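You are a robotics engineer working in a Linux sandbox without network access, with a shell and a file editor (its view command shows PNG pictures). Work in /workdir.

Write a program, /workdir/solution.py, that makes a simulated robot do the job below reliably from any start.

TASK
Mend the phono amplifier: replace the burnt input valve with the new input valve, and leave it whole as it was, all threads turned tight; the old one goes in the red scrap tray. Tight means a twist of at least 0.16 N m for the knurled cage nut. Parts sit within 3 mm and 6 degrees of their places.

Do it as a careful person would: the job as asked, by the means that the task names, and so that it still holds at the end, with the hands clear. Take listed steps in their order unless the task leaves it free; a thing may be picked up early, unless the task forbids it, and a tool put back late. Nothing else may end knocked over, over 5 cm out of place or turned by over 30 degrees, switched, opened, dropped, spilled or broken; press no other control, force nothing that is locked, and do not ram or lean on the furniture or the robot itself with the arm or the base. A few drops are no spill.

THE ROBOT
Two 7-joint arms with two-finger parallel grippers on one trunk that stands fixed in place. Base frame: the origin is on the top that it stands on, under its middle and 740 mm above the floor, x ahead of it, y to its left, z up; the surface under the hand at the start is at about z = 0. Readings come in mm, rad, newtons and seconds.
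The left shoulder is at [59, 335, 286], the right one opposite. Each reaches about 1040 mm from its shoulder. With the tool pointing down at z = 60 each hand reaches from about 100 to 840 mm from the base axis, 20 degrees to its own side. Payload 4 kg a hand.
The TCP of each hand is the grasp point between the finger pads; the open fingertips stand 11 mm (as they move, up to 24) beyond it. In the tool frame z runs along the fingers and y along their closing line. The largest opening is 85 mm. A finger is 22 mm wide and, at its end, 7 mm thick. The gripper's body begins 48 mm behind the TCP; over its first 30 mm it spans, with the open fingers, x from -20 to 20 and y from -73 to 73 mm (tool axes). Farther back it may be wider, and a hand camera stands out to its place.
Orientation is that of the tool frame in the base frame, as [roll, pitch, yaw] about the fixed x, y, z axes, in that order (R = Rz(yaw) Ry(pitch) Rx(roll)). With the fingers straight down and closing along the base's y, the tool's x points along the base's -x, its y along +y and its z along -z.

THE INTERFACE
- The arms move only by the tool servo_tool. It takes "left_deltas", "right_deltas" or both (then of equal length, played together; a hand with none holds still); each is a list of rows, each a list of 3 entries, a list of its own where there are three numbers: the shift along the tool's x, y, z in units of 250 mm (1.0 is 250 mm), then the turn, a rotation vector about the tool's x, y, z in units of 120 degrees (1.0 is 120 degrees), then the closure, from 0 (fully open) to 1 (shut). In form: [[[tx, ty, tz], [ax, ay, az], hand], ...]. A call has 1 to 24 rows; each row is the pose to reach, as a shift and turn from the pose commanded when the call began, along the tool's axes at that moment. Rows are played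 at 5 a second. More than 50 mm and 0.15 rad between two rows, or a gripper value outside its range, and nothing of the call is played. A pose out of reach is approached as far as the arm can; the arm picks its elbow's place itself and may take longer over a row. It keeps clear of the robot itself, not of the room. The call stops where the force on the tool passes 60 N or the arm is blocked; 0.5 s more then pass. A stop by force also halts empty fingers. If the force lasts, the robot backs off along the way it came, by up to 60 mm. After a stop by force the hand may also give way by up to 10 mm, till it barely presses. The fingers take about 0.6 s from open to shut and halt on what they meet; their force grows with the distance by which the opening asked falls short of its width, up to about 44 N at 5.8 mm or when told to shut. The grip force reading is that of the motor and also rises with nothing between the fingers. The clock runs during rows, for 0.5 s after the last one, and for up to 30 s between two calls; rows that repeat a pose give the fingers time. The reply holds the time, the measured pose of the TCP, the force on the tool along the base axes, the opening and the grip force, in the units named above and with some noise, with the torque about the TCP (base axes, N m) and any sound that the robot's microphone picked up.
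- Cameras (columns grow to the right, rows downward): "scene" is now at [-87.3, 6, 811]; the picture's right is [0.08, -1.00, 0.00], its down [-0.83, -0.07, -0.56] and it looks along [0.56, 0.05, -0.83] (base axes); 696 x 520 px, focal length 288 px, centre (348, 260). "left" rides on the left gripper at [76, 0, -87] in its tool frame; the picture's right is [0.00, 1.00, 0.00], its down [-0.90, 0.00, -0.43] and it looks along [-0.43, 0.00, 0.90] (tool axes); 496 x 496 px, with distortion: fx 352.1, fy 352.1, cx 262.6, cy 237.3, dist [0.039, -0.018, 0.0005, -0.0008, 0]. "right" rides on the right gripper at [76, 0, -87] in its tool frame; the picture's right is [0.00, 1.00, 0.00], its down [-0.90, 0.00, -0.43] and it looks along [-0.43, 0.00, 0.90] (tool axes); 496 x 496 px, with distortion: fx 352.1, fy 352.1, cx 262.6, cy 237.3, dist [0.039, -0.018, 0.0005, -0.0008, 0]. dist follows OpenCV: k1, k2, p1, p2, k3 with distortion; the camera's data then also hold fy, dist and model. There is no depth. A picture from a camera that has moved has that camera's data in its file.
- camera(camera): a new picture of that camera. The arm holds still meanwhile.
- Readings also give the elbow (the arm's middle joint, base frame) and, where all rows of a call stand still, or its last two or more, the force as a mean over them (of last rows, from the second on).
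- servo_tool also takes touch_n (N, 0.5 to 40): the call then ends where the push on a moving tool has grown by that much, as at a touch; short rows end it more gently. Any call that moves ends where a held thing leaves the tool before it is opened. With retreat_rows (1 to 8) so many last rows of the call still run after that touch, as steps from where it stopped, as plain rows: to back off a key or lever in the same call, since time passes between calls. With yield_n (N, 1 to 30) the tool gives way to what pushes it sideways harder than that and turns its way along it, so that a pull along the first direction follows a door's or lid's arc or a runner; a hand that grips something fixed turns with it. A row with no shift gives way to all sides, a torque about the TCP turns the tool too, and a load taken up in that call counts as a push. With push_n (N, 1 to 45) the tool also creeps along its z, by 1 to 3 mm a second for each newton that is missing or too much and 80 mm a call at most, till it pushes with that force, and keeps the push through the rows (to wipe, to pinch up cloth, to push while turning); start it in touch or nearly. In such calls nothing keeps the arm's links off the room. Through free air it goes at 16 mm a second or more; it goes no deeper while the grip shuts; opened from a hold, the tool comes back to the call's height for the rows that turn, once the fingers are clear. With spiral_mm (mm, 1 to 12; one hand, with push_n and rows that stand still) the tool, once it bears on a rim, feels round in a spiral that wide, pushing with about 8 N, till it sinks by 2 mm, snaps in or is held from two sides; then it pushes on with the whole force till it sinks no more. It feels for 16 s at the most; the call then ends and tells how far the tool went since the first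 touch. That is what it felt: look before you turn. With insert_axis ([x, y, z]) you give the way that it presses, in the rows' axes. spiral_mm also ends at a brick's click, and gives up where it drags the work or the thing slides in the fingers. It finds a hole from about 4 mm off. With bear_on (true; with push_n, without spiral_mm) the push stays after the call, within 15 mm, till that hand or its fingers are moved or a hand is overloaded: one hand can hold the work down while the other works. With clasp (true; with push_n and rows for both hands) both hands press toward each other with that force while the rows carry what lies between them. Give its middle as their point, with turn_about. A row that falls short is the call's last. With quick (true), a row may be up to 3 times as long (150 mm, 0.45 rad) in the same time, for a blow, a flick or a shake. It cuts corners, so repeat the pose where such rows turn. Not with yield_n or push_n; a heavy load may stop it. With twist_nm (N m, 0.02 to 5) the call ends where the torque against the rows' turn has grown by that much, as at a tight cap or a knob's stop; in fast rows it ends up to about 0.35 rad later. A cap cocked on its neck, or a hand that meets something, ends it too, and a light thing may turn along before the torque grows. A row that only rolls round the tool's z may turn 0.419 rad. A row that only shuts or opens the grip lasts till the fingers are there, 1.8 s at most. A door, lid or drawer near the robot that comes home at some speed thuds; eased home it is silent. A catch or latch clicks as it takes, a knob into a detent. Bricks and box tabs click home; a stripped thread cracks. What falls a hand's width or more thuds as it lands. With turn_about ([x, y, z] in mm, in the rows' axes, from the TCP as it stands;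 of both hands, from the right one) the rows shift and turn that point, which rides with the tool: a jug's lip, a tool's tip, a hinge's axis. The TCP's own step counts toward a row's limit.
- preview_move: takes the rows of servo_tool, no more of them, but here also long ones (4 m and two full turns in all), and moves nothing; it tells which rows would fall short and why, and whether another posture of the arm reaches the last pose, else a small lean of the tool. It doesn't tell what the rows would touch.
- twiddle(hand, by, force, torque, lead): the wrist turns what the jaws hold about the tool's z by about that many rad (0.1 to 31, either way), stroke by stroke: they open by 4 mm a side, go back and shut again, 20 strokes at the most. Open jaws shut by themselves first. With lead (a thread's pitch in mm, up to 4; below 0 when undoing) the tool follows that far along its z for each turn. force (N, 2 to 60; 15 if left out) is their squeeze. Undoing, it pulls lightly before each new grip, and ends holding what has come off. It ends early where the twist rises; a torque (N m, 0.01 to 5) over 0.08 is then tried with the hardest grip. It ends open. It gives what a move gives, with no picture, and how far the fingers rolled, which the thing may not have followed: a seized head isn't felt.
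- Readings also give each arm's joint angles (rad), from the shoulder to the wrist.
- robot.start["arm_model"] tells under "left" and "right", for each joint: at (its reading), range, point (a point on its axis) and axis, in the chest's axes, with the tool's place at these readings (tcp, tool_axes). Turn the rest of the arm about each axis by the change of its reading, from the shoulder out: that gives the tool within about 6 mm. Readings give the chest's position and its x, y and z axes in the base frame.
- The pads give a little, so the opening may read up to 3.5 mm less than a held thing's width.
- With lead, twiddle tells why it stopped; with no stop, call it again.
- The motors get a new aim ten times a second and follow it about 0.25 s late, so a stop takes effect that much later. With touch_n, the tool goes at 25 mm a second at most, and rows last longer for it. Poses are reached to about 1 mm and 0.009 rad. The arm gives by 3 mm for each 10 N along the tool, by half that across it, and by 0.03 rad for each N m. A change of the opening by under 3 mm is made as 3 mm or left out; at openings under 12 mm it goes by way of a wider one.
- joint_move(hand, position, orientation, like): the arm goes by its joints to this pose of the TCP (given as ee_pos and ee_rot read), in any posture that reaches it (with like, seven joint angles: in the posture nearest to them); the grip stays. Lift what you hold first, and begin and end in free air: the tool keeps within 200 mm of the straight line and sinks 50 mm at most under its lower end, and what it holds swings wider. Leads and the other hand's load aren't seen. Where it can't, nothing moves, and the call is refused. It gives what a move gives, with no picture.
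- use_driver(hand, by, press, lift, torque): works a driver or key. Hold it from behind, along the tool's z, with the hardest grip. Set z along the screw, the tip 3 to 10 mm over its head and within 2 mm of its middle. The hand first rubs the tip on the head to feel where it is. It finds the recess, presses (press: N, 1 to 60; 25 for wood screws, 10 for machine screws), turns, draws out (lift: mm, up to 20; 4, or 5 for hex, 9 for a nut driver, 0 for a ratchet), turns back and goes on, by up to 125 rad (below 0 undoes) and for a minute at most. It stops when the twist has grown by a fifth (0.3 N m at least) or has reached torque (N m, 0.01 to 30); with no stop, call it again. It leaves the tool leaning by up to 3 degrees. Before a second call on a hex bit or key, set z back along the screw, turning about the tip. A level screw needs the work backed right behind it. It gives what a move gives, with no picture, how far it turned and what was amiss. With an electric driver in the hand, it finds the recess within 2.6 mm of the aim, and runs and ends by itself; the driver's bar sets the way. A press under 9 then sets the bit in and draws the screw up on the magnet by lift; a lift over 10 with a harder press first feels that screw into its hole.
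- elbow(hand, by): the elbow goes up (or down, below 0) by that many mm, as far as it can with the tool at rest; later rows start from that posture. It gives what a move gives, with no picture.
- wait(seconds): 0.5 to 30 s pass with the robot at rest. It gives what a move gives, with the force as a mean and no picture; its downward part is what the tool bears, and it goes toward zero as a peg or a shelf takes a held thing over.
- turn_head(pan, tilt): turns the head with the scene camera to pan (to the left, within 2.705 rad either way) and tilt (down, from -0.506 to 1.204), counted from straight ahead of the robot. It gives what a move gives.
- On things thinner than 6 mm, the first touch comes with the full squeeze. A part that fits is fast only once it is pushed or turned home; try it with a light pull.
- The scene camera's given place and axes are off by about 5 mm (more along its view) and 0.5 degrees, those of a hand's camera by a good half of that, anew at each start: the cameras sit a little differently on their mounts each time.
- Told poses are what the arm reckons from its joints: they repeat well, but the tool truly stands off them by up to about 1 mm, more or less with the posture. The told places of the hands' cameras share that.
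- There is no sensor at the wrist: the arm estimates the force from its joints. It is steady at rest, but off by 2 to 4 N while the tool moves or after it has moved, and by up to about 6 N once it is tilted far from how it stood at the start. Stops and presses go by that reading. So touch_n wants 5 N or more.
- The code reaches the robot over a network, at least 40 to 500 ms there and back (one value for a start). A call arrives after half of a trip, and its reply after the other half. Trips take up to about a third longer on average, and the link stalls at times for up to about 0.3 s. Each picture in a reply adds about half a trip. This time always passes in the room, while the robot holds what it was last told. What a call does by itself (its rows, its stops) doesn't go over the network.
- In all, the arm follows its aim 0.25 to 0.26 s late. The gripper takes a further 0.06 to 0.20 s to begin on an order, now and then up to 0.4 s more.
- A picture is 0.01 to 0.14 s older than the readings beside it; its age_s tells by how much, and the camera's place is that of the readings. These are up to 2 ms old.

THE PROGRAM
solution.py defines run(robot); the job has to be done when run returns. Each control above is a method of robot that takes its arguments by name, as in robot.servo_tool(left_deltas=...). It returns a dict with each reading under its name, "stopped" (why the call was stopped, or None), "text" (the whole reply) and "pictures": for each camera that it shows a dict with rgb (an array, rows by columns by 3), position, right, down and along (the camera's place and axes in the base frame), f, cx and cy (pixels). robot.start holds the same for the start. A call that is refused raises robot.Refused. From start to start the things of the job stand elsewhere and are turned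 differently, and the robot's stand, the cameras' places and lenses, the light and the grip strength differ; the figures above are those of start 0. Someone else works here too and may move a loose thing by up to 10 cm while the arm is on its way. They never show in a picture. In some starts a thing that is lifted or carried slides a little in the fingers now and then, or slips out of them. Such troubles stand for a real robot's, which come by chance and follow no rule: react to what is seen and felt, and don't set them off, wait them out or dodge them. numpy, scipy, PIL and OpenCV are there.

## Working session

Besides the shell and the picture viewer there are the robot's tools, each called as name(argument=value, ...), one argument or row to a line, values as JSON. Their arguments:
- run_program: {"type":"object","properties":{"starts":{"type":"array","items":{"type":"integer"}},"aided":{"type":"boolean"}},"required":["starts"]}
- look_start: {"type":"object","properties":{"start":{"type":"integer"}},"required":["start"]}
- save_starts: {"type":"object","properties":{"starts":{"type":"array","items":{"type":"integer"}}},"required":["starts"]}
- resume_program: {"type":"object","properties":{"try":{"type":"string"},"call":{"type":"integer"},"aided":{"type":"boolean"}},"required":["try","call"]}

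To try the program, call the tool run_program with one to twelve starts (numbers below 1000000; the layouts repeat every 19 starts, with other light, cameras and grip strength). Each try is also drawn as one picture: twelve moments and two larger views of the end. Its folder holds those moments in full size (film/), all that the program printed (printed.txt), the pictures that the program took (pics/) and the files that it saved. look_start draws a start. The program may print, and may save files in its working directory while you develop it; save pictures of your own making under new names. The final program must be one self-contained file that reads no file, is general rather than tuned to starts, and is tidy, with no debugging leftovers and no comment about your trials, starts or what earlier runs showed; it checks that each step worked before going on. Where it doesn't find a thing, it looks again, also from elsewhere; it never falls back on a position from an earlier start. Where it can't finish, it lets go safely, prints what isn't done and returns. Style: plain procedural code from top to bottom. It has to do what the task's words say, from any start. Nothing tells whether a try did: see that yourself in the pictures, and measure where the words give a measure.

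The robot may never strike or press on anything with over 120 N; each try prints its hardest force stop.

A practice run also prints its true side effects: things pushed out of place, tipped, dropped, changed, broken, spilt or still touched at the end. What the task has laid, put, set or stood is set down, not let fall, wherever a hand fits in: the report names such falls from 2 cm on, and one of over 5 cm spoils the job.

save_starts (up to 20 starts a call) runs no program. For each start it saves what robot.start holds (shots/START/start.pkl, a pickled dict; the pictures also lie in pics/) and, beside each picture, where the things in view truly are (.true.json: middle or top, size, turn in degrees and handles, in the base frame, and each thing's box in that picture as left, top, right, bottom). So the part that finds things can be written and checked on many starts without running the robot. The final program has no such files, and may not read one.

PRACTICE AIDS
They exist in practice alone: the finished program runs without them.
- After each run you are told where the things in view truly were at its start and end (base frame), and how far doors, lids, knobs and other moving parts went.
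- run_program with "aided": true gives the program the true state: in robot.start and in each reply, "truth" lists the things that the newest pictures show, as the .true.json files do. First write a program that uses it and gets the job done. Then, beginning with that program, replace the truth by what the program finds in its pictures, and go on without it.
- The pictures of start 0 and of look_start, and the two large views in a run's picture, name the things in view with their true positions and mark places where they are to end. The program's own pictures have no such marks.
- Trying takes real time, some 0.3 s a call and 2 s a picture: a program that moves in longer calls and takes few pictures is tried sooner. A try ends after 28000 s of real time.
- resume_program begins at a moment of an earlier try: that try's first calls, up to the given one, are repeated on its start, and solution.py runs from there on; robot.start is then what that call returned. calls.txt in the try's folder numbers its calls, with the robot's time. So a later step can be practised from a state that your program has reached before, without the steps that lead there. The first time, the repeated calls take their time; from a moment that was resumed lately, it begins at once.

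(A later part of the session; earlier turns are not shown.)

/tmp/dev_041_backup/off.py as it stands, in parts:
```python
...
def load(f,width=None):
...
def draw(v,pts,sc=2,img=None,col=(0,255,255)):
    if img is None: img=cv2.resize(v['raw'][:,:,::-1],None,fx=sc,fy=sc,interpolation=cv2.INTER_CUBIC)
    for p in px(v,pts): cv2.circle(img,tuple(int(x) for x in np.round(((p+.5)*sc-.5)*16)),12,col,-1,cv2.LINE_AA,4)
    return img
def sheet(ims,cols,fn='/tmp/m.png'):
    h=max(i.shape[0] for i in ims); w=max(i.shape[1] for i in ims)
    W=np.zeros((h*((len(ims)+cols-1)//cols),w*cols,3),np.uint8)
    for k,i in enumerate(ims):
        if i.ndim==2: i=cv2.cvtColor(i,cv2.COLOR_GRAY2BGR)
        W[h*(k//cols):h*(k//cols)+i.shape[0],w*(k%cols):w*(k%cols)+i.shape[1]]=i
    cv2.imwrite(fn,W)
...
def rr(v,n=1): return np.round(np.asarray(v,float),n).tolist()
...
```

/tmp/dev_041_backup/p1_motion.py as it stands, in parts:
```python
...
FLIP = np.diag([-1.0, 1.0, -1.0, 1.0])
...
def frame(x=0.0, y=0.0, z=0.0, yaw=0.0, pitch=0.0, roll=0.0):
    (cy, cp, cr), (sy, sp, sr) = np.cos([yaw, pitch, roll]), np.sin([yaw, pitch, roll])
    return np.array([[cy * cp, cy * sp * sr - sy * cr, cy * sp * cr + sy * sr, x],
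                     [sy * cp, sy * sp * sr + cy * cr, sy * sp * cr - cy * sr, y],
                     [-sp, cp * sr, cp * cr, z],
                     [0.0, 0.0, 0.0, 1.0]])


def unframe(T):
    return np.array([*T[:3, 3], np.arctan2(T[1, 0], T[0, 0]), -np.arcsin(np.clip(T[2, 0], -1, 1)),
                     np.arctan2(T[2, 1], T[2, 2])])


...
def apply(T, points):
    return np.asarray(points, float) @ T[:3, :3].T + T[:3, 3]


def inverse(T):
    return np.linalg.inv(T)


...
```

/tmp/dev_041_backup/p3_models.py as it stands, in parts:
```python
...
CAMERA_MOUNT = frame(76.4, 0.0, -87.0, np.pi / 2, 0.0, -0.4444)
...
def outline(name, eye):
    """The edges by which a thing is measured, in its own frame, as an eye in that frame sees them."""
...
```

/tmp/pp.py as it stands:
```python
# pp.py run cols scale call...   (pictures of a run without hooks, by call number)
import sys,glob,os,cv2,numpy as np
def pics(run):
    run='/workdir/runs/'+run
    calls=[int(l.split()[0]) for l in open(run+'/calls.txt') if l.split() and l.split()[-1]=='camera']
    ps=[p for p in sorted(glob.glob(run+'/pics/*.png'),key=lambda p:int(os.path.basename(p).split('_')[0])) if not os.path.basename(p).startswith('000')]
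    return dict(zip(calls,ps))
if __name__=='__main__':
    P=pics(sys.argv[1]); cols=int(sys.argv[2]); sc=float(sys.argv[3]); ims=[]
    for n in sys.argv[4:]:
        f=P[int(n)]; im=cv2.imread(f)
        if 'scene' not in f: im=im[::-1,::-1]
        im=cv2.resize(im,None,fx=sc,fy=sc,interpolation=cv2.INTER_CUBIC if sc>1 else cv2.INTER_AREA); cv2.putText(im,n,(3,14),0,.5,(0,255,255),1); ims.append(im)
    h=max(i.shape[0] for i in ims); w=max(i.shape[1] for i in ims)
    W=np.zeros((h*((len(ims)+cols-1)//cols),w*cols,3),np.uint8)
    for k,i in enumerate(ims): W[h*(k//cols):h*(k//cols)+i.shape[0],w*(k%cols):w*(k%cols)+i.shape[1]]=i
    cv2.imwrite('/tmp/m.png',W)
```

run_program(
  starts=[83,104,105,106,107,108,109,110,111,112,113,114],
)

```text
start 83: the program ran to its end; ended at 1968 s after 1035 calls; force stops 0; side effects: none; picture: runs/043_start83/film.png
truly, at the start (base frame, mm): phono amplifier chassis middle [356.0, -115.0, 74.0], turned 2.0 degrees; valve retainer bar middle [356.0, -137.0, 119.0], turned 2.0 degrees; valve cage middle [356.0, -137.0, 93.0], turned 2.0 degrees; output valve middle [356.0, -137.0, 87.0], turned 2.0 degrees; output valve middle [406.0, -136.0, 87.0], turned 2.0 degrees; new input valve middle [502.0, 4.0, 21.0], turned -23.0 degrees; valve shield middle [306.0, -138.0, 85.0], turned 2.0 degrees; knurled cage nut middle [268.0, -140.0, 134.0], turned 2.0 degrees; knurled cage nut middle [444.0, -135.0, 134.0], turned 2.0 degrees; red scrap tray top [595.0, 156.0, 15.0], turned 44.0 degrees; phono amplifier leaflet middle [306.0, 270.0, 133.0], turned 43.0 degrees; beige work board middle [417.0, -35.0, 10.0], turned 44.0 degrees
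truly, at the end (base frame, mm): phono amplifier chassis middle [356.0, -116.0, 74.0], turned 2.0 degrees; valve retainer bar middle [357.0, -137.0, 119.0], turned 2.0 degrees; valve cage middle [393.0, -134.0, 94.0], turned 2.0 degrees; output valve middle [357.0, -138.0, 87.0], turned 2.0 degrees; output valve middle [407.0, -136.0, 87.0], turned 2.0 degrees; valve shield middle [307.0, -139.0, 85.0], turned 1.0 degrees; knurled cage nut middle [488.0, 94.0, 17.0], turned -16.0 degrees; knurled cage nut middle [590.0, -41.0, 17.0], turned -62.0 degrees; burnt input valve middle [599.0, 162.0, 25.0], turned 135.0 degrees; red scrap tray top [595.0, 156.0, 15.0], turned 44.0 degrees; postal scale middle [113.0, 792.0, 139.0], turned 135.0 degrees; cd mailer middle [14.0, 580.0, 138.0], turned 135.0 degrees
Trying again: the cage doesn't go down on its seat
Trying again: the cage doesn't go down on its seat
Trying again: the cage isn't where it was
Trying again: the cage isn't to be seen
Trying again: the cage isn't to be seen
Trying again: the cage isn't to be seen
Trying again: the cage isn't to be seen
Trying again: the cage isn't to be seen
Not done: fit the cage, fit the second nut, fit the first nut

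start 104: the program ran to its end; ended at 1332 s after 545 calls; force stops 0; side effects: none; picture: runs/043_start104/film.png
truly, at the start (base frame, mm): phono amplifier chassis middle [565.0, 0.0, 74.0], turned 73.0 degrees; valve retainer bar middle [587.0, -6.0, 119.0], turned 73.0 degrees; valve cage middle [587.0, -6.0, 93.0], turned 73.0 degrees; output valve middle [586.0, -6.0, 87.0], turned 73.0 degrees; output valve middle [601.0, 42.0, 87.0], turned 73.0 degrees; new input valve middle [597.0, 329.0, 21.0], turned 88.0 degrees; valve shield middle [572.0, -54.0, 85.0], turned 73.0 degrees; knurled cage nut middle [561.0, -90.0, 134.0], turned 73.0 degrees; knurled cage nut middle [612.0, 78.0, 134.0], turned 73.0 degrees; red scrap tray top [499.0, 319.0, 15.0], turned 92.0 degrees; scrap tray middle [499.0, 319.0, 25.0], turned 92.0 degrees; phono amplifier leaflet middle [203.0, -10.0, 133.0], turned 90.0 degrees; beige work board middle [521.0, 60.0, 10.0], turned 92.0 degrees; synth lead plug middle [433.0, 526.0, 7.0], turned 90.0 degrees
truly, at the end (base frame, mm): phono amplifier chassis middle [565.0, 0.0, 74.0], turned 73.0 degrees; valve retainer bar middle [586.0, -6.0, 119.0], turned 72.0 degrees; valve cage middle [586.0, -6.0, 93.0], turned 73.0 degrees; output valve middle [586.0, -6.0, 87.0], turned 73.0 degrees; output valve middle [601.0, 42.0, 87.0], turned 73.0 degrees; valve shield middle [571.0, -54.0, 85.0], turned 62.0 degrees; knurled cage nut middle [560.0, -90.0, 134.0], turned 31.0 degrees; knurled cage nut middle [612.0, 78.0, 134.0], turned 130.0 degrees; burnt input valve middle [494.0, 316.0, 25.0], turned 156.0 degrees; red scrap tray top [499.0, 319.0, 15.0], turned 92.0 degrees; synth lead middle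 [279.0, 625.0, 3.0]; synth lead middle [279.0, 543.0, 3.0]; synth lead plug middle [387.0, 564.0, 7.0], turned 90.0 degrees; band t-shirt middle [252.0, -407.0, 39.0], its own corners (two of the hem, then the upper outer ends) [[189.0, -433.0, 1.0], [239.0, -386.0, 1.0], [351.0, -423.0, 1.0], [272.0, -448.0, 1.0]], the middle of its top edge [270.0, -427.0, 73.0], 15% lying open; synth lead plug middle [387.0, 646.0, 7.0], turned 90.0 degrees; synth lead plug middle [433.0, 608.0, 7.0], turned 90.0 degrees
Trying again: the left hand didn't get where it was sent (None)
Trying again: the new valve sits too high
The job is done.

start 105: the program ran to its end; ended at 1268 s after 486 calls; force stops 0; side effects: none; picture: runs/043_start105/film.png
truly, at the start (base frame, mm): phono amplifier chassis middle [424.0, -26.0, 74.0], turned 156.0 degrees; valve retainer bar middle [433.0, -6.0, 119.0], turned 156.0 degrees; valve cage middle [433.0, -6.0, 93.0], turned 156.0 degrees; output valve middle [432.0, -6.0, 87.0], turned 156.0 degrees; output valve middle [387.0, 15.0, 87.0], turned 156.0 degrees; new input valve middle [356.0, 216.0, 21.0], turned 156.0 degrees; valve shield middle [478.0, -26.0, 85.0], turned 156.0 degrees; knurled cage nut middle [513.0, -41.0, 134.0], turned 156.0 degrees; knurled cage nut middle [352.0, 30.0, 134.0], turned 156.0 degrees; red scrap tray top [164.0, 179.0, 15.0], turned 136.0 degrees; phono amplifier leaflet middle [225.0, -251.0, 133.0], turned 135.0 degrees; beige work board middle [363.0, 10.0, 10.0], turned 136.0 degrees; scrap tray middle [164.0, 179.0, 25.0], turned 136.0 degrees
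truly, at the end (base frame, mm): phono amplifier chassis middle [423.0, -26.0, 74.0], turned 157.0 degrees; valve cage middle [431.0, -6.0, 93.0], turned 157.0 degrees; knurled cage nut middle [512.0, -41.0, 134.0], turned 26.0 degrees; knurled cage nut middle [351.0, 29.0, 134.0], turned -107.0 degrees; burnt input valve middle [155.0, 186.0, 25.0], turned 107.0 degrees; red scrap tray top [164.0, 179.0, 15.0], turned 136.0 degrees; band t-shirt middle [537.0, -534.0, 39.0], its own corners (two of the hem, then the upper outer ends) [[511.0, -597.0, 1.0], [513.0, -528.0, 1.0], [618.0, -475.0, 1.0], [580.0, -549.0, 1.0]], the middle of its top edge [564.0, -535.0, 73.0], 15% lying open
Trying again: the new valve sits too high
The job is done.

start 106: the program ran to its end; ended at 1135 s after 450 calls; force stops 0; side effects: none; picture: runs/043_start106/film.png
truly, at the start (base frame, mm): phono amplifier chassis middle [510.0, 11.0, 74.0], turned 103.0 degrees; valve retainer bar middle [532.0, 16.0, 119.0], turned 103.0 degrees; valve cage middle [532.0, 16.0, 93.0], turned 103.0 degrees; output valve middle [532.0, 16.0, 87.0], turned 103.0 degrees; output valve middle [520.0, 65.0, 87.0], turned 103.0 degrees; new input valve middle [673.0, 278.0, 21.0], turned 125.0 degrees; valve shield middle [543.0, -33.0, 85.0], turned 103.0 degrees; knurled cage nut middle [552.0, -70.0, 134.0], turned 103.0 degrees; knurled cage nut middle [511.0, 102.0, 134.0], turned 103.0 degrees; red scrap tray top [502.0, 294.0, 15.0], turned 90.0 degrees; scrap tray middle [502.0, 294.0, 25.0], turned 90.0 degrees; phono amplifier leaflet middle [197.0, 5.0, 133.0], turned 90.0 degrees; beige work board middle [515.0, 33.0, 10.0], turned 90.0 degrees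; synth lead plug middle [433.0, 526.0, 7.0], turned 90.0 degrees
truly, at the end (base frame, mm): phono amplifier chassis middle [510.0, 11.0, 74.0], turned 103.0 degrees; valve retainer bar middle [531.0, 16.0, 119.0], turned 103.0 degrees; valve cage middle [531.0, 16.0, 93.0], turned 103.0 degrees; output valve middle [531.0, 16.0, 87.0], turned 103.0 degrees; output valve middle [520.0, 64.0, 87.0], turned 103.0 degrees; new input valve middle [543.0, -33.0, 81.0], turned 91.0 degrees; valve shield middle [543.0, -33.0, 85.0], turned 109.0 degrees; knurled cage nut middle [551.0, -70.0, 134.0], turned 9.0 degrees; knurled cage nut middle [511.0, 101.0, 134.0], turned -14.0 degrees; burnt input valve middle [500.0, 309.0, 25.0], turned 152.0 degrees; red scrap tray top [502.0, 294.0, 15.0], turned 90.0 degrees; synth lead middle [279.0, 625.0, 3.0]; synth lead middle [279.0, 543.0, 3.0]; synth lead plug middle [387.0, 564.0, 7.0], turned 90.0 degrees; band t-shirt middle [252.0, -407.0, 39.0], its own corners (two of the hem, then the upper outer ends) [[189.0, -433.0, 1.0], [239.0, -386.0, 1.0], [351.0, -423.0, 1.0], [272.0, -448.0, 1.0]], the middle of its top edge [270.0, -427.0, 73.0], 15% lying open; synth lead plug middle [387.0, 646.0, 7.0], turned 90.0 degrees
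The job is done.

start 107: the program ran to its end; ended at 1095 s after 444 calls; force stops 0; side effects: none; picture: runs/043_start107/film.png
truly, at the start (base frame, mm): phono amplifier chassis middle [459.0, -60.0, 74.0], turned 168.0 degrees; valve retainer bar middle [464.0, -39.0, 119.0], turned 168.0 degrees; valve cage middle [464.0, -39.0, 93.0], turned 168.0 degrees; output valve middle [464.0, -39.0, 87.0], turned 168.0 degrees; output valve middle [415.0, -28.0, 87.0], turned 168.0 degrees; new input valve middle [431.0, 134.0, 21.0], turned 160.0 degrees; valve shield middle [512.0, -49.0, 85.0], turned 168.0 degrees; knurled cage nut middle [549.0, -58.0, 134.0], turned 168.0 degrees; knurled cage nut middle [378.0, -20.0, 134.0], turned 168.0 degrees; red scrap tray top [208.0, 166.0, 15.0], turned 133.0 degrees; phono amplifier leaflet middle [221.0, -248.0, 133.0], turned 135.0 degrees; beige work board middle [396.0, -14.0, 10.0], turned 133.0 degrees; scrap tray middle [208.0, 166.0, 25.0], turned 133.0 degrees
truly, at the end (base frame, mm): phono amplifier chassis middle [459.0, -62.0, 74.0], turned 167.0 degrees; valve cage middle [464.0, -40.0, 93.0], turned 167.0 degrees; output valve middle [415.0, -29.0, 87.0], turned 167.0 degrees; new input valve middle [512.0, -51.0, 81.0], turned -130.0 degrees; knurled cage nut middle [549.0, -59.0, 134.0], turned -60.0 degrees; knurled cage nut middle [378.0, -21.0, 134.0], turned -31.0 degrees; burnt input valve middle [206.0, 171.0, 25.0], turned 85.0 degrees; red scrap tray top [208.0, 166.0, 15.0], turned 133.0 degrees; band t-shirt middle [537.0, -534.0, 39.0], its own corners (two of the hem, then the upper outer ends) [[511.0, -597.0, 1.0], [513.0, -528.0, 1.0], [618.0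, -475.0, 1.0], [580.0, -549.0, 1.0]], the middle of its top edge [564.0, -535.0, 73.0], 15% lying open
The job is done.

start 108: the program ran to its end; ended at 1172 s after 444 calls; force stops 0; side effects: none; picture: runs/043_start108/film.png
truly, at the start (base frame, mm): phono amplifier chassis middle [381.0, -66.0, 74.0], turned 112.0 degrees; valve retainer bar middle [401.0, -58.0, 119.0], turned 112.0 degrees; valve cage middle [401.0, -58.0, 93.0], turned 112.0 degrees; output valve middle [401.0, -58.0, 87.0], turned 112.0 degrees; output valve middle [383.0, -11.0, 87.0], turned 112.0 degrees; new input valve middle [236.0, 103.0, 21.0], turned -4.0 degrees; valve shield middle [420.0, -104.0, 85.0], turned 112.0 degrees; knurled cage nut middle [434.0, -139.0, 134.0], turned 112.0 degrees; knurled cage nut middle [369.0, 24.0, 134.0], turned 112.0 degrees; burnt input valve middle [420.0, -104.0, 81.0], turned 112.0 degrees; red scrap tray top [166.0, 180.0, 15.0], turned 135.0 degrees; phono amplifier leaflet middle [183.0, -216.0, 133.0], turned 136.0 degrees; beige work board middle [361.0, 7.0, 10.0], turned 135.0 degrees; scrap tray middle [166.0, 180.0, 25.0], turned 135.0 degrees
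truly, at the end (base frame, mm): phono amplifier chassis middle [379.0, -66.0, 74.0], turned 112.0 degrees; valve cage middle [400.0, -58.0, 93.0], turned 112.0 degrees; valve shield middle [419.0, -104.0, 85.0], turned 117.0 degrees; knurled cage nut middle [433.0, -139.0, 134.0], turned 163.0 degrees; knurled cage nut middle [367.0, 24.0, 134.0], turned -148.0 degrees; burnt input valve middle [163.0, 180.0, 25.0], turned -89.0 degrees; red scrap tray top [166.0, 181.0, 15.0], turned 135.0 degrees; band t-shirt middle [537.0, -534.0, 39.0], its own corners (two of the hem, then the upper outer ends) [[511.0, -597.0, 1.0], [513.0, -528.0, 1.0], [618.0, -475.0, 1.0], [580.0, -549.0, 1.0]], the middle of its top edge [564.0, -535.0, 73.0], 15% lying open
The job is done.

start 109: the program ran to its end; ended at 1097 s after 439 calls; force stops 0; side effects: none; picture: runs/043_start109/film.png
truly, at the start (base frame, mm): phono amplifier chassis middle [343.0, -121.0, 74.0], turned 8.0 degrees; valve retainer bar middle [346.0, -143.0, 119.0], turned 8.0 degrees; valve cage middle [346.0, -143.0, 93.0], turned 8.0 degrees; output valve middle [346.0, -143.0, 87.0], turned 8.0 degrees; output valve middle [396.0, -136.0, 87.0], turned 8.0 degrees; new input valve middle [604.0, -96.0, 10.0], turned 128.0 degrees; valve shield middle [297.0, -150.0, 85.0], turned 8.0 degrees; knurled cage nut middle [259.0, -155.0, 134.0], turned 8.0 degrees; knurled cage nut middle [433.0, -131.0, 134.0], turned 8.0 degrees; burnt input valve middle [297.0, -150.0, 81.0], turned 8.0 degrees; red scrap tray top [601.0, 177.0, 15.0], turned 45.0 degrees; phono amplifier leaflet middle [293.0, 271.0, 133.0], turned 39.0 degrees; beige work board middle [427.0, -17.0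, 10.0], turned 45.0 degrees; scrap tray middle [601.0, 177.0, 25.0], turned 45.0 degrees
truly, at the end (base frame, mm): phono amplifier chassis middle [343.0, -121.0, 74.0], turned 8.0 degrees; valve retainer bar middle [347.0, -143.0, 119.0], turned 8.0 degrees; valve cage middle [346.0, -143.0, 93.0], turned 8.0 degrees; output valve middle [346.0, -143.0, 87.0], turned 8.0 degrees; output valve middle [396.0, -136.0, 87.0], turned 8.0 degrees; new input valve middle [297.0, -150.0, 81.0], turned 149.0 degrees; valve shield middle [297.0, -150.0, 85.0], turned 6.0 degrees; knurled cage nut middle [259.0, -155.0, 134.0], turned 92.0 degrees; knurled cage nut middle [434.0, -131.0, 134.0], turned 80.0 degrees; burnt input valve middle [594.0, 190.0, 25.0], turned 131.0 degrees; red scrap tray top [601.0, 177.0, 15.0], turned 45.0 degrees; postal scale middle [113.0, 792.0, 139.0], turned 135.0 degrees; cd mailer middle [14.0, 580.0, 138.0], turned 135.0 degrees
The job is done.

start 110: the program ran to its end; ended at 1056 s after 434 calls; force stops 0; side effects: none; picture: runs/043_start110/film.png
truly, at the start (base frame, mm): phono amplifier chassis middle [395.0, -80.0, 74.0], turned 12.0 degrees; valve retainer bar middle [400.0, -102.0, 119.0], turned 12.0 degrees; valve cage middle [400.0, -102.0, 93.0], turned 12.0 degrees; output valve middle [399.0, -102.0, 87.0], turned 12.0 degrees; output valve middle [448.0, -91.0, 87.0], turned 12.0 degrees; new input valve middle [657.0, -44.0, 10.0], turned 159.0 degrees; valve shield middle [350.0, -112.0, 85.0], turned 12.0 degrees; knurled cage nut middle [313.0, -119.0, 134.0], turned 12.0 degrees; knurled cage nut middle [485.0, -84.0, 134.0], turned 12.0 degrees; red scrap tray top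 [594.0, 179.0, 15.0], turned 46.0 degrees; phono amplifier leaflet middle [285.0, 278.0, 133.0], turned 41.0 degrees; beige work board middle [425.0, -20.0, 10.0], turned 46.0 degrees; scrap tray middle [594.0, 179.0, 25.0], turned 46.0 degrees
truly, at the end (base frame, mm): phono amplifier chassis middle [395.0, -79.0, 74.0], turned 12.0 degrees; valve cage middle [400.0, -101.0, 93.0], turned 12.0 degrees; output valve middle [448.0, -90.0, 87.0], turned 12.0 degrees; new input valve middle [351.0, -111.0, 81.0], turned -150.0 degrees; valve shield middle [351.0, -111.0, 85.0], turned 9.0 degrees; knurled cage nut middle [313.0, -119.0, 134.0], turned -88.0 degrees; knurled cage nut middle [486.0, -82.0, 134.0], turned 148.0 degrees; burnt input valve middle [601.0, 177.0, 25.0], turned -41.0 degrees; red scrap tray top [594.0, 179.0, 15.0], turned 46.0 degrees; postal scale middle [113.0, 792.0, 139.0], turned 135.0 degrees; cd mailer middle [14.0, 580.0, 138.0], turned 135.0 degrees
The job is done.

start 111: the program ran to its end; ended at 1336 s after 488 calls; force stops 0; side effects: none; picture: runs/043_start111/film.png
truly, at the start (base frame, mm): phono amplifier chassis middle [455.0, -86.0, 74.0], turned 39.0 degrees; valve retainer bar middle [469.0, -103.0, 119.0], turned 39.0 degrees; valve cage middle [469.0, -103.0, 93.0], turned 39.0 degrees; output valve middle [469.0, -103.0, 87.0], turned 39.0 degrees; output valve middle [508.0, -71.0, 87.0], turned 39.0 degrees; new input valve middle [686.0, 17.0, 21.0], turned -149.0 degrees; valve shield middle [430.0, -134.0, 85.0], turned 39.0 degrees; knurled cage nut middle [400.0, -158.0, 134.0], turned 39.0 degrees; knurled cage nut middle [537.0, -47.0, 134.0], turned 39.0 degrees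; burnt input valve middle [430.0, -134.0, 81.0], turned 39.0 degrees; red scrap tray top [607.0, 176.0, 15.0], turned 46.0 degrees; phono amplifier leaflet middle [268.0, 248.0, 133.0], turned 53.0 degrees; beige work board middle [438.0, -21.0, 10.0], turned 46.0 degrees; scrap tray middle [607.0, 176.0, 25.0], turned 46.0 degrees
truly, at the end (base frame, mm): phono amplifier chassis middle [454.0, -86.0, 74.0], turned 39.0 degrees; valve retainer bar middle [468.0, -103.0, 119.0], turned 38.0 degrees; valve cage middle [468.0, -103.0, 93.0], turned 38.0 degrees; valve shield middle [429.0, -134.0, 85.0], turned 39.0 degrees; knurled cage nut middle [399.0, -158.0, 134.0], turned -176.0 degrees; knurled cage nut middle [537.0, -48.0, 134.0], turned -58.0 degrees; burnt input valve middle [610.0, 180.0, 25.0], turned -29.0 degrees; red scrap tray top [607.0, 176.0, 15.0], turned 46.0 degrees; postal scale middle [113.0, 792.0, 139.0], turned 135.0 degrees; cd mailer middle [14.0, 580.0, 138.0], turned 135.0 degrees
Trying again: the new valve sits too high
Trying again: the second nut isn't where it was
The job is done.

start 112: the program ran to its end; ended at 1041 s after 431 calls; force stops 0; side effects: none; picture: runs/043_start112/film.png
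truly, at the start (base frame, mm): phono amplifier chassis middle [461.0, -64.0, 74.0], turned 55.0 degrees; valve retainer bar middle [479.0, -76.0, 119.0], turned 55.0 degrees; valve cage middle [479.0, -76.0, 93.0], turned 55.0 degrees; output valve middle [479.0, -76.0, 87.0], turned 55.0 degrees; output valve middle [507.0, -35.0, 87.0], turned 55.0 degrees; new input valve middle [629.0, 89.0, 21.0], turned 89.0 degrees; valve shield middle [451.0, -117.0, 85.0], turned 55.0 degrees; knurled cage nut middle [429.0, -148.0, 134.0], turned 55.0 degrees; knurled cage nut middle [529.0, -4.0, 134.0], turned 55.0 degrees; red scrap tray top [596.0, 172.0, 15.0], turned 47.0 degrees; phono amplifier leaflet middle [229.0, 243.0, 133.0], turned 42.0 degrees; beige work board middle [429.0, -27.0, 10.0], turned 47.0 degrees; scrap tray middle [596.0, 172.0, 25.0], turned 47.0 degrees
truly, at the end (base frame, mm): phono amplifier chassis middle [461.0, -64.0, 74.0], turned 55.0 degrees; valve retainer bar middle [479.0, -76.0, 119.0], turned 56.0 degrees; valve cage middle [479.0, -77.0, 93.0], turned 55.0 degrees; output valve middle [479.0, -77.0, 87.0], turned 55.0 degrees; output valve middle [507.0, -35.0, 87.0], turned 55.0 degrees; new input valve middle [451.0, -118.0, 81.0], turned 132.0 degrees; valve shield middle [451.0, -118.0, 85.0], turned 55.0 degrees; knurled cage nut middle [429.0, -149.0, 134.0], turned 61.0 degrees; knurled cage nut middle [529.0, -4.0, 134.0], turned 44.0 degrees; burnt input valve middle [598.0, 174.0, 25.0], turned 138.0 degrees; red scrap tray top [597.0, 172.0, 15.0], turned 47.0 degrees; postal scale middle [113.0, 792.0, 139.0], turned 135.0 degrees; cd mailer middle [14.0, 580.0, 138.0], turned 135.0 degrees
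The job is done.

start 113: the program ran to its end; ended at 1043 s after 423 calls; force stops 0; side effects: none; picture: runs/043_start113/film.png
truly, at the start (base frame, mm): phono amplifier chassis middle [287.0, -113.0, 74.0], turned 65.0 degrees; valve retainer bar middle [306.0, -123.0, 119.0], turned 65.0 degrees; valve cage middle [306.0, -123.0, 93.0], turned 65.0 degrees; output valve middle [307.0, -123.0, 87.0], turned 65.0 degrees; output valve middle [328.0, -77.0, 87.0], turned 65.0 degrees; new input valve middle [477.0, 14.0, 21.0], turned -59.0 degrees; valve shield middle [285.0, -168.0, 85.0], turned 65.0 degrees; knurled cage nut middle [269.0, -202.0, 134.0], turned 65.0 degrees; knurled cage nut middle [344.0, -43.0, 134.0], turned 65.0 degrees; burnt input valve middle [285.0, -168.0, 81.0], turned 65.0 degrees; red scrap tray top [610.0, 174.0, 15.0], turned 44.0 degrees; phono amplifier leaflet middle [214.0, 204.0, 133.0], turned 35.0 degrees; beige work board middle [434.0, -18.0, 10.0], turned 44.0 degrees; scrap tray middle [610.0, 174.0, 25.0], turned 44.0 degrees
truly, at the end (base frame, mm): phono amplifier chassis middle [285.0, -113.0, 74.0], turned 64.0 degrees; valve retainer bar middle [305.0, -122.0, 119.0], turned 65.0 degrees; valve cage middle [305.0, -122.0, 93.0], turned 64.0 degrees; output valve middle [305.0, -122.0, 87.0], turned 64.0 degrees; output valve middle [327.0, -77.0, 87.0], turned 64.0 degrees; valve shield middle [284.0, -168.0, 85.0], turned 64.0 degrees; knurled cage nut middle [267.0, -202.0, 134.0], turned 66.0 degrees; knurled cage nut middle [343.0, -43.0, 134.0], turned -39.0 degrees; burnt input valve middle [611.0, 180.0, 25.0], turned 149.0 degrees; red scrap tray top [610.0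, 174.0, 15.0], turned 44.0 degrees; postal scale middle [113.0, 792.0, 139.0], turned 135.0 degrees; cd mailer middle [14.0, 580.0, 138.0], turned 135.0 degrees; postal scale on button middle [147.0, 882.0, 153.0], slid to -0.0 (shut 0.0, open 3.0)
truly, parts that move: postal scale on button slides from 0 (shut) to 3 (open) mm: -0 at the start, -0 to -0 on the way, -0 at the end
The job is done.

start 114: the program ran to its end; ended at 1177 s after 479 calls; force stops 0; side effects: none; picture: runs/043_start114/film.png
truly, at the start (base frame, mm): phono amplifier chassis middle [448.0, -60.0, 74.0], turned 63.0 degrees; valve retainer bar middle [468.0, -70.0, 119.0], turned 63.0 degrees; valve cage middle [468.0, -70.0, 93.0], turned 63.0 degrees; output valve middle [468.0, -70.0, 87.0], turned 63.0 degrees; output valve middle [491.0, -26.0, 87.0], turned 63.0 degrees; new input valve middle [574.0, 61.0, 21.0], turned 63.0 degrees; valve shield middle [445.0, -115.0, 85.0], turned 63.0 degrees; knurled cage nut middle [427.0, -148.0, 134.0], turned 63.0 degrees; knurled cage nut middle [508.0, 8.0, 134.0], turned 63.0 degrees; burnt input valve middle [445.0, -115.0, 81.0], turned 63.0 degrees; red scrap tray top [606.0, 166.0, 15.0], turned 44.0 degrees; phono amplifier leaflet middle [296.0, 240.0, 133.0], turned 44.0 degrees; scrap tray middle [606.0, 166.0, 25.0], turned 44.0 degrees; beige work board middle [429.0, -25.0, 10.0], turned 44.0 degrees
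truly, at the end (base frame, mm): phono amplifier chassis middle [448.0, -61.0, 74.0], turned 63.0 degrees; valve retainer bar middle [468.0, -70.0, 119.0], turned 63.0 degrees; valve cage middle [468.0, -71.0, 93.0], turned 62.0 degrees; output valve middle [468.0, -71.0, 87.0], turned 63.0 degrees; output valve middle [491.0, -26.0, 87.0], turned 63.0 degrees; valve shield middle [445.0, -115.0, 85.0], turned 65.0 degrees; knurled cage nut middle [428.0, -149.0, 134.0], turned -38.0 degrees; knurled cage nut middle [508.0, 8.0, 134.0], turned -58.0 degrees; burnt input valve middle [606.0, 166.0, 25.0], turned 135.0 degrees; red scrap tray top [606.0, 166.0, 15.0], turned 44.0 degrees; postal scale middle [113.0, 792.0, 139.0], turned 135.0 degrees; cd mailer middle [14.0, 580.0, 138.0], turned 135.0 degrees
Trying again: the cage isn't where it was
The job is done.
```

```bash
cd /workdir; cmp solution.py final_043.py && echo same; grep -n camera runs/043_start83/calls.txt | awk '{print $1}' | cut -d: -f1 | tr '\n' ' '
```

```text
same
14 20 24 28 31 35 47 51 55 58 62 66 70 74 78 82 86 89 91 94 98 103 117 119 122 129 134 139 153 158 163 168 182 189 194 199 203 208 213 217 221 227 232 238 242 247 252 257 261 267 276 281 283 286 291 296 301 303 306 311 321 326 328 331 337 339 343 347 349 352 357 359 364 369 374 378 381 386 388 393 398 403 407 410 417 422 435 439 444 446 452 459 464 468 472 477 480 484 488 492 496 500 504 508 512 517 520 524 528 532 538 543 547 551 556 559 563 567 571 575 579 584 588 592 596 601 605 609 613 617 622 625 629 633 637 643 647 651 655 660 663 667 671 675 679 683 688 692 696 700 705 708 712 716 720 724 728 732 737 740 744 748 752 758 762 766 770 775 778 782 787 791 795 799 804 807 811 815 820 824 828 832 836 841 844 848 852 856 862 867 871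 875 880 883 887 891 895 900 904 908 912 917 920 924 928 932 936 940 944 949 952 956 960 964 968 972 976 979 984 989 993 997 1002 1005 1009 1013 1017 1021 1025 
```

View /workdir/runs/043_start83/film.png

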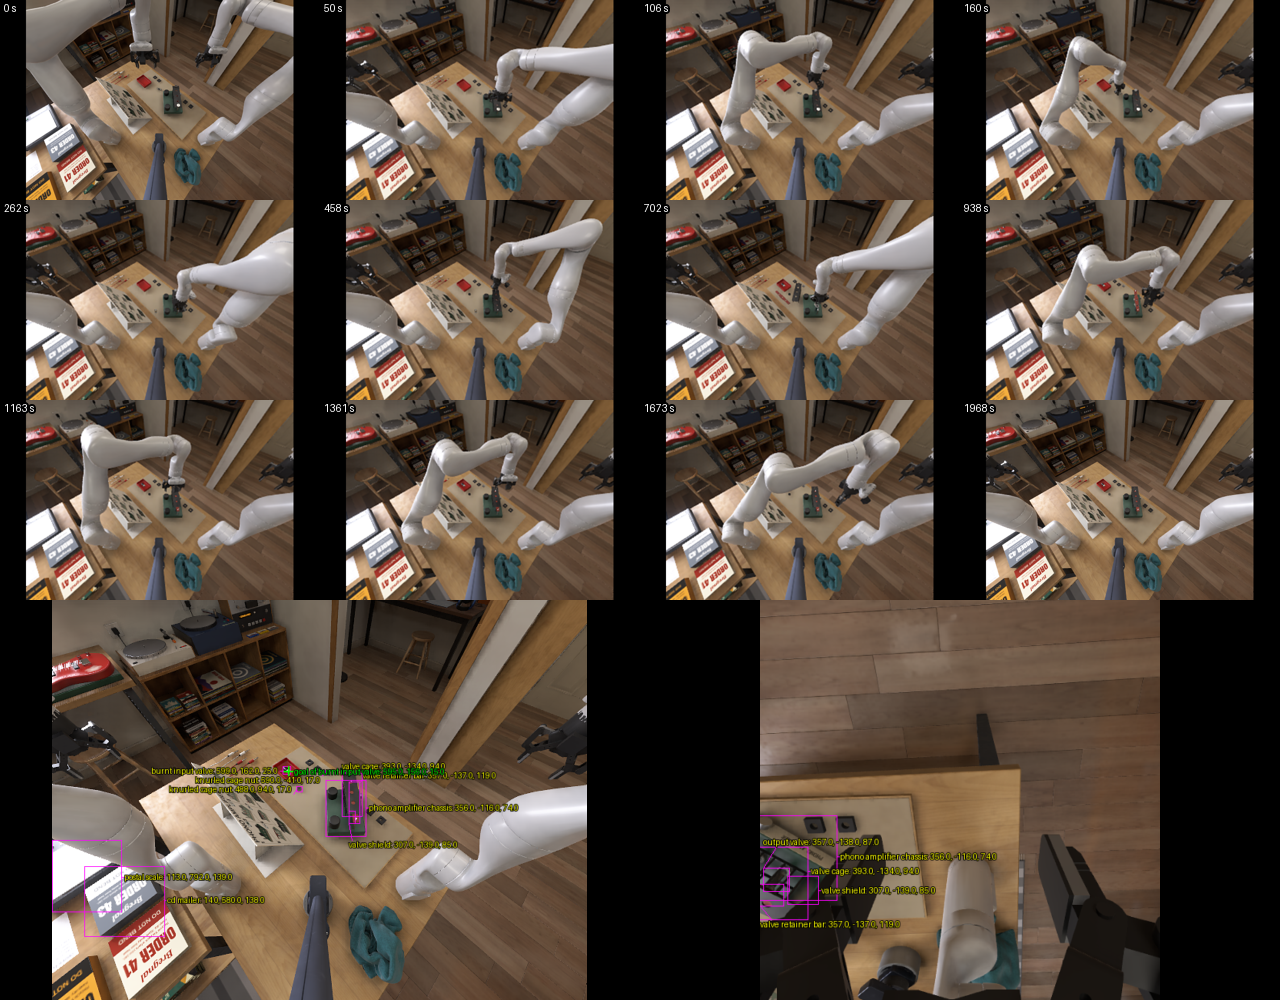

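```bash
cd /workdir; python /tmp/pp.py 043_start83 4 0.66 337 339 343 347 349 352 357 359 364 369 374 378 381 386 388 393; sed -n 335,410p runs/043_start83/calls.txt | tr '\n' ';'
```

```text
335 723.5 s joint_move;336 724.3 s servo_tool;337 724.4 s camera;338 727.0 s servo_tool;339 727.1 s camera;340 730.3 s servo_tool;341 731.3 s servo_tool;342 732.7 s servo_tool;343 732.8 s camera;344 734.6 s joint_move;345 736.0 s joint_move;346 737.3 s servo_tool;347 737.4 s camera;348 740.5 s servo_tool;349 740.6 s camera;350 742.4 s servo_tool;351 744.2 s servo_tool;352 744.4 s camera;353 746.1 s servo_tool;354 747.7 s joint_move;355 749.1 s joint_move;356 749.9 s servo_tool;357 750.0 s camera;358 754.8 s servo_tool;359 754.9 s camera;360 757.9 s servo_tool;361 775.1 s servo_tool;362 791.9 s servo_tool;363 793.7 s servo_tool;364 793.8 s camera;365 796.2 s servo_tool;366 797.9 s joint_move;367 799.4 s joint_move;368 800.6 s servo_tool;369 800.7 s camera;370 802.2 s servo_tool;371 804.2 s joint_move;372 805.7 s joint_move;373 806.9 s servo_tool;374 807.0 s camera;375 808.6 s joint_move;376 810.4 s joint_move;377 811.2 s servo_tool;378 811.3 s camera;379 812.5 s servo_tool;380 813.4 s servo_tool;381 813.5 s camera;382 816.4 s joint_move;383 818.4 s joint_move;384 819.7 s joint_move;385 820.9 s servo_tool;386 821.0 s camera;387 825.5 s servo_tool;388 825.6 s camera;389 827.9 s servo_tool;390 844.9 s servo_tool;391 861.7 s servo_tool;392 863.5 s servo_tool;393 863.6 s camera;394 865.9 s servo_tool;395 867.5 s joint_move;396 869.0 s joint_move;397 870.4 s servo_tool;398 870.5 s camera;399 871.9 s servo_tool;400 873.2 s joint_move;401 874.6 s joint_move;402 875.9 s servo_tool;403 876.0 s camera;404 877.6 s joint_move;405 879.5 s joint_move;406 880.3 s servo_tool;407 880.4 s camera;408 881.9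 s servo_tool;409 882.9 s servo_tool;410 883.0 s camera;
```

View /tmp/m.png

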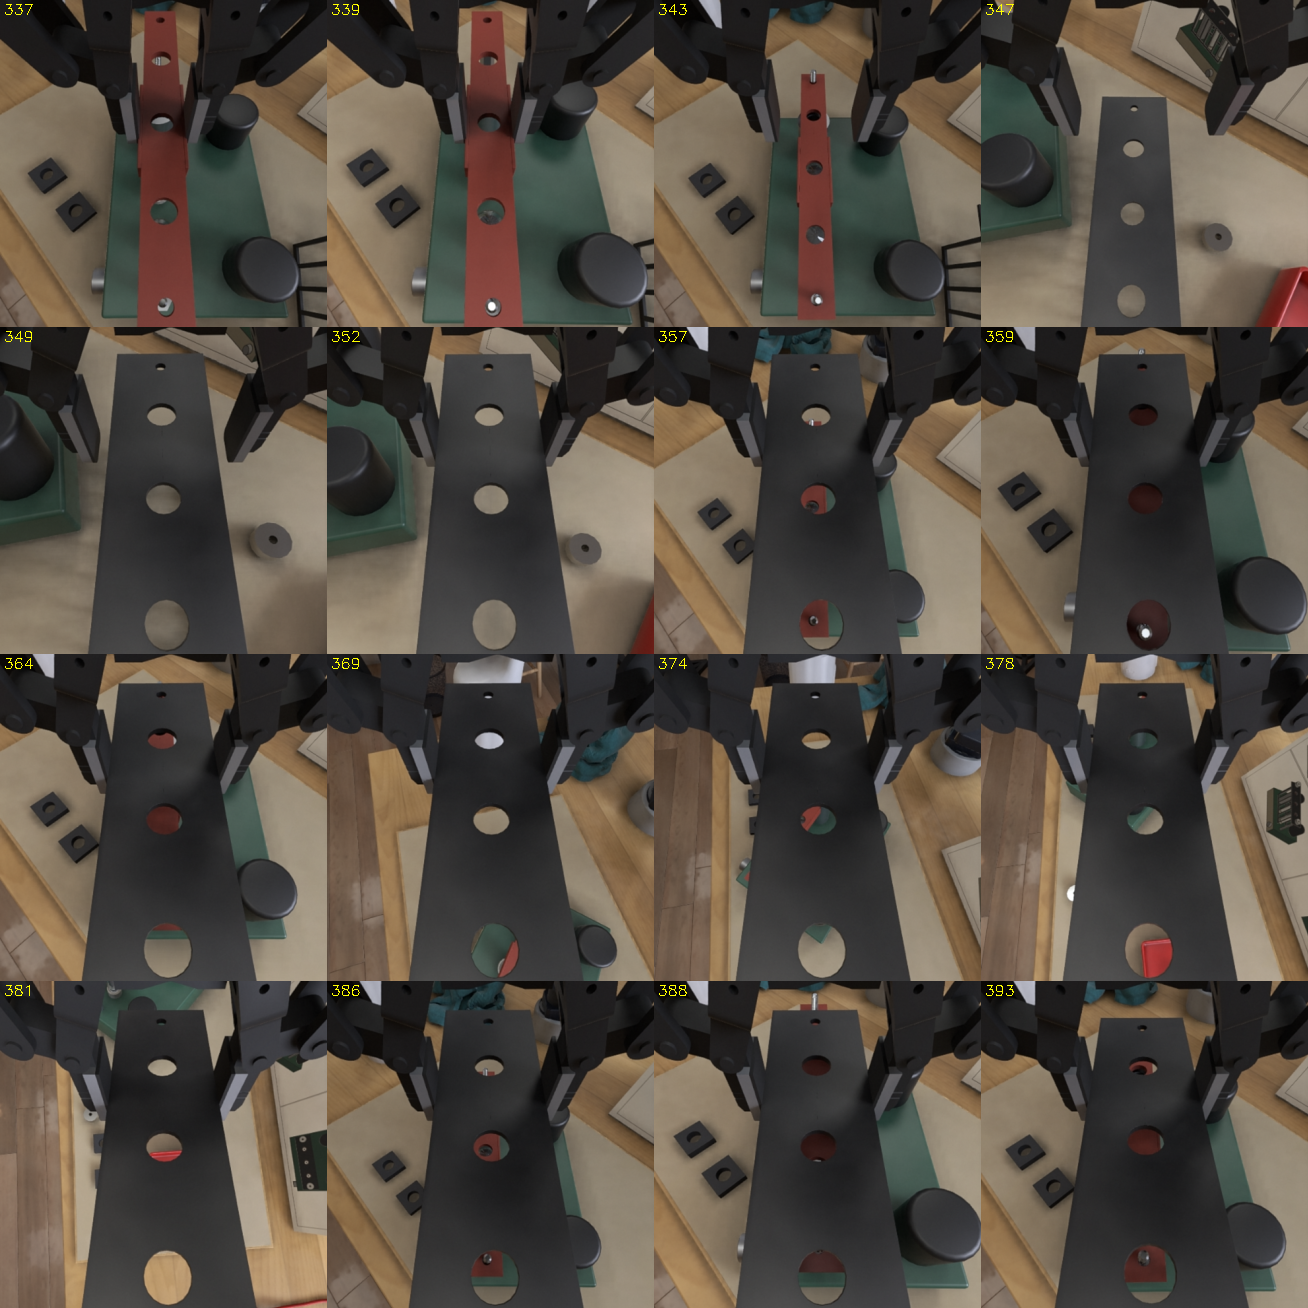

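```bash
cd /workdir/dev; cat > /tmp/t4.py <<'EOF'
import sys; sys.path[:0]=['/workdir/dev','/tmp']
from off import *; import pp
P=pp.pics('043_start83')
A=frame(357,-137.5,0,np.radians(2))
for n in (199,203,337,339,343,349,352,357,359,364,386,388,393,422,435,439,444,446,452):
    v=load(P[n],54); T=v['told']@inverse(CAMERA_MOUNT)
    u=unframe(inverse(A)@T@FLIP); print(n,v['camera'],rr(u[:3]),rr(np.degrees(u[3:])))
EOF
python /tmp/t4.py
```

```text
199 right [1.5, 0.9, 191.3] [179.1, -0.2, 0.3]
203 right [0.5, 0.9, 169.8] [179.7, -0.2, -0.2]
337 right [0.2, 1.3, 182.9] [179.3, 0.3, -0.0]
339 right [0.6, 0.2, 161.3] [179.8, -0.2, -0.0]
343 right [0.2, -0.1, 196.9] [179.3, 0.2, -0.0]
349 right [87.6, 162.3, 86.7] [168.4, 0.2, 0.1]
352 right [87.9, 162.1, 111.6] [168.4, 0.2, 0.1]
357 right [2.2, 1.5, 224.8] [179.3, 0.2, 0.0]
359 right [0.9, 0.5, 155.2] [179.8, 0.1, 0.0]
364 right [21.5, -1.0, 176.0] [179.1, 1.2, -0.1]
386 right [17.5, 0.8, 221.3] [179.6, -3.6, 0.2]
388 right [18.1, -0.2, 152.1] [179.6, -3.6, 0.3]
393 right [14.8, 1.6, 174.3] [179.0, -3.6, -0.3]
422 right [-83.8, -160.3, 138.7] [139.4, -8.6, -0.3]
435 left [-103.9, -143.4, 142.3] [139.2, 0.1, 0.1]
439 left [-106.2, -141.5, 112.1] [139.7, -0.0, 0.1]
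444 left [-0.1, -0.3, 225.3] [-180.0, 0.4, 0.1]
446 left [-0.4, 1.6, 154.6] [179.7, 0.2, 0.0]
452 left [-12.7, 4.6, 184.9] [179.9, -1.8, 0.0]
```

```bash
cd /workdir/dev; cat > /tmp/t4.py <<'EOF'
import sys; sys.path[:0]=['/workdir/dev','/tmp']
from off import *; import pp
P=pp.pics('043_start83'); ims=[]
A=frame(357,-137.5,0,np.radians(2))
for n in (203,213,347,352,359,364):
    v=load(P[n],54); T=v['told']@inverse(CAMERA_MOUNT)
    C=T@inverse(frame(z=7)@FLIP)
    pts=apply(C,outline('cage',np.zeros(3))[:,:3])
    im=draw(v,pts if n not in(213,347) else pts[:1],1)[::-1,::-1].copy(); cv2.putText(im,str(n),(3,14),0,.5,(0,255,255),1); ims.append(im)
sheet(ims,3)
EOF
python /tmp/t4.py
```

```text
(no output)
```

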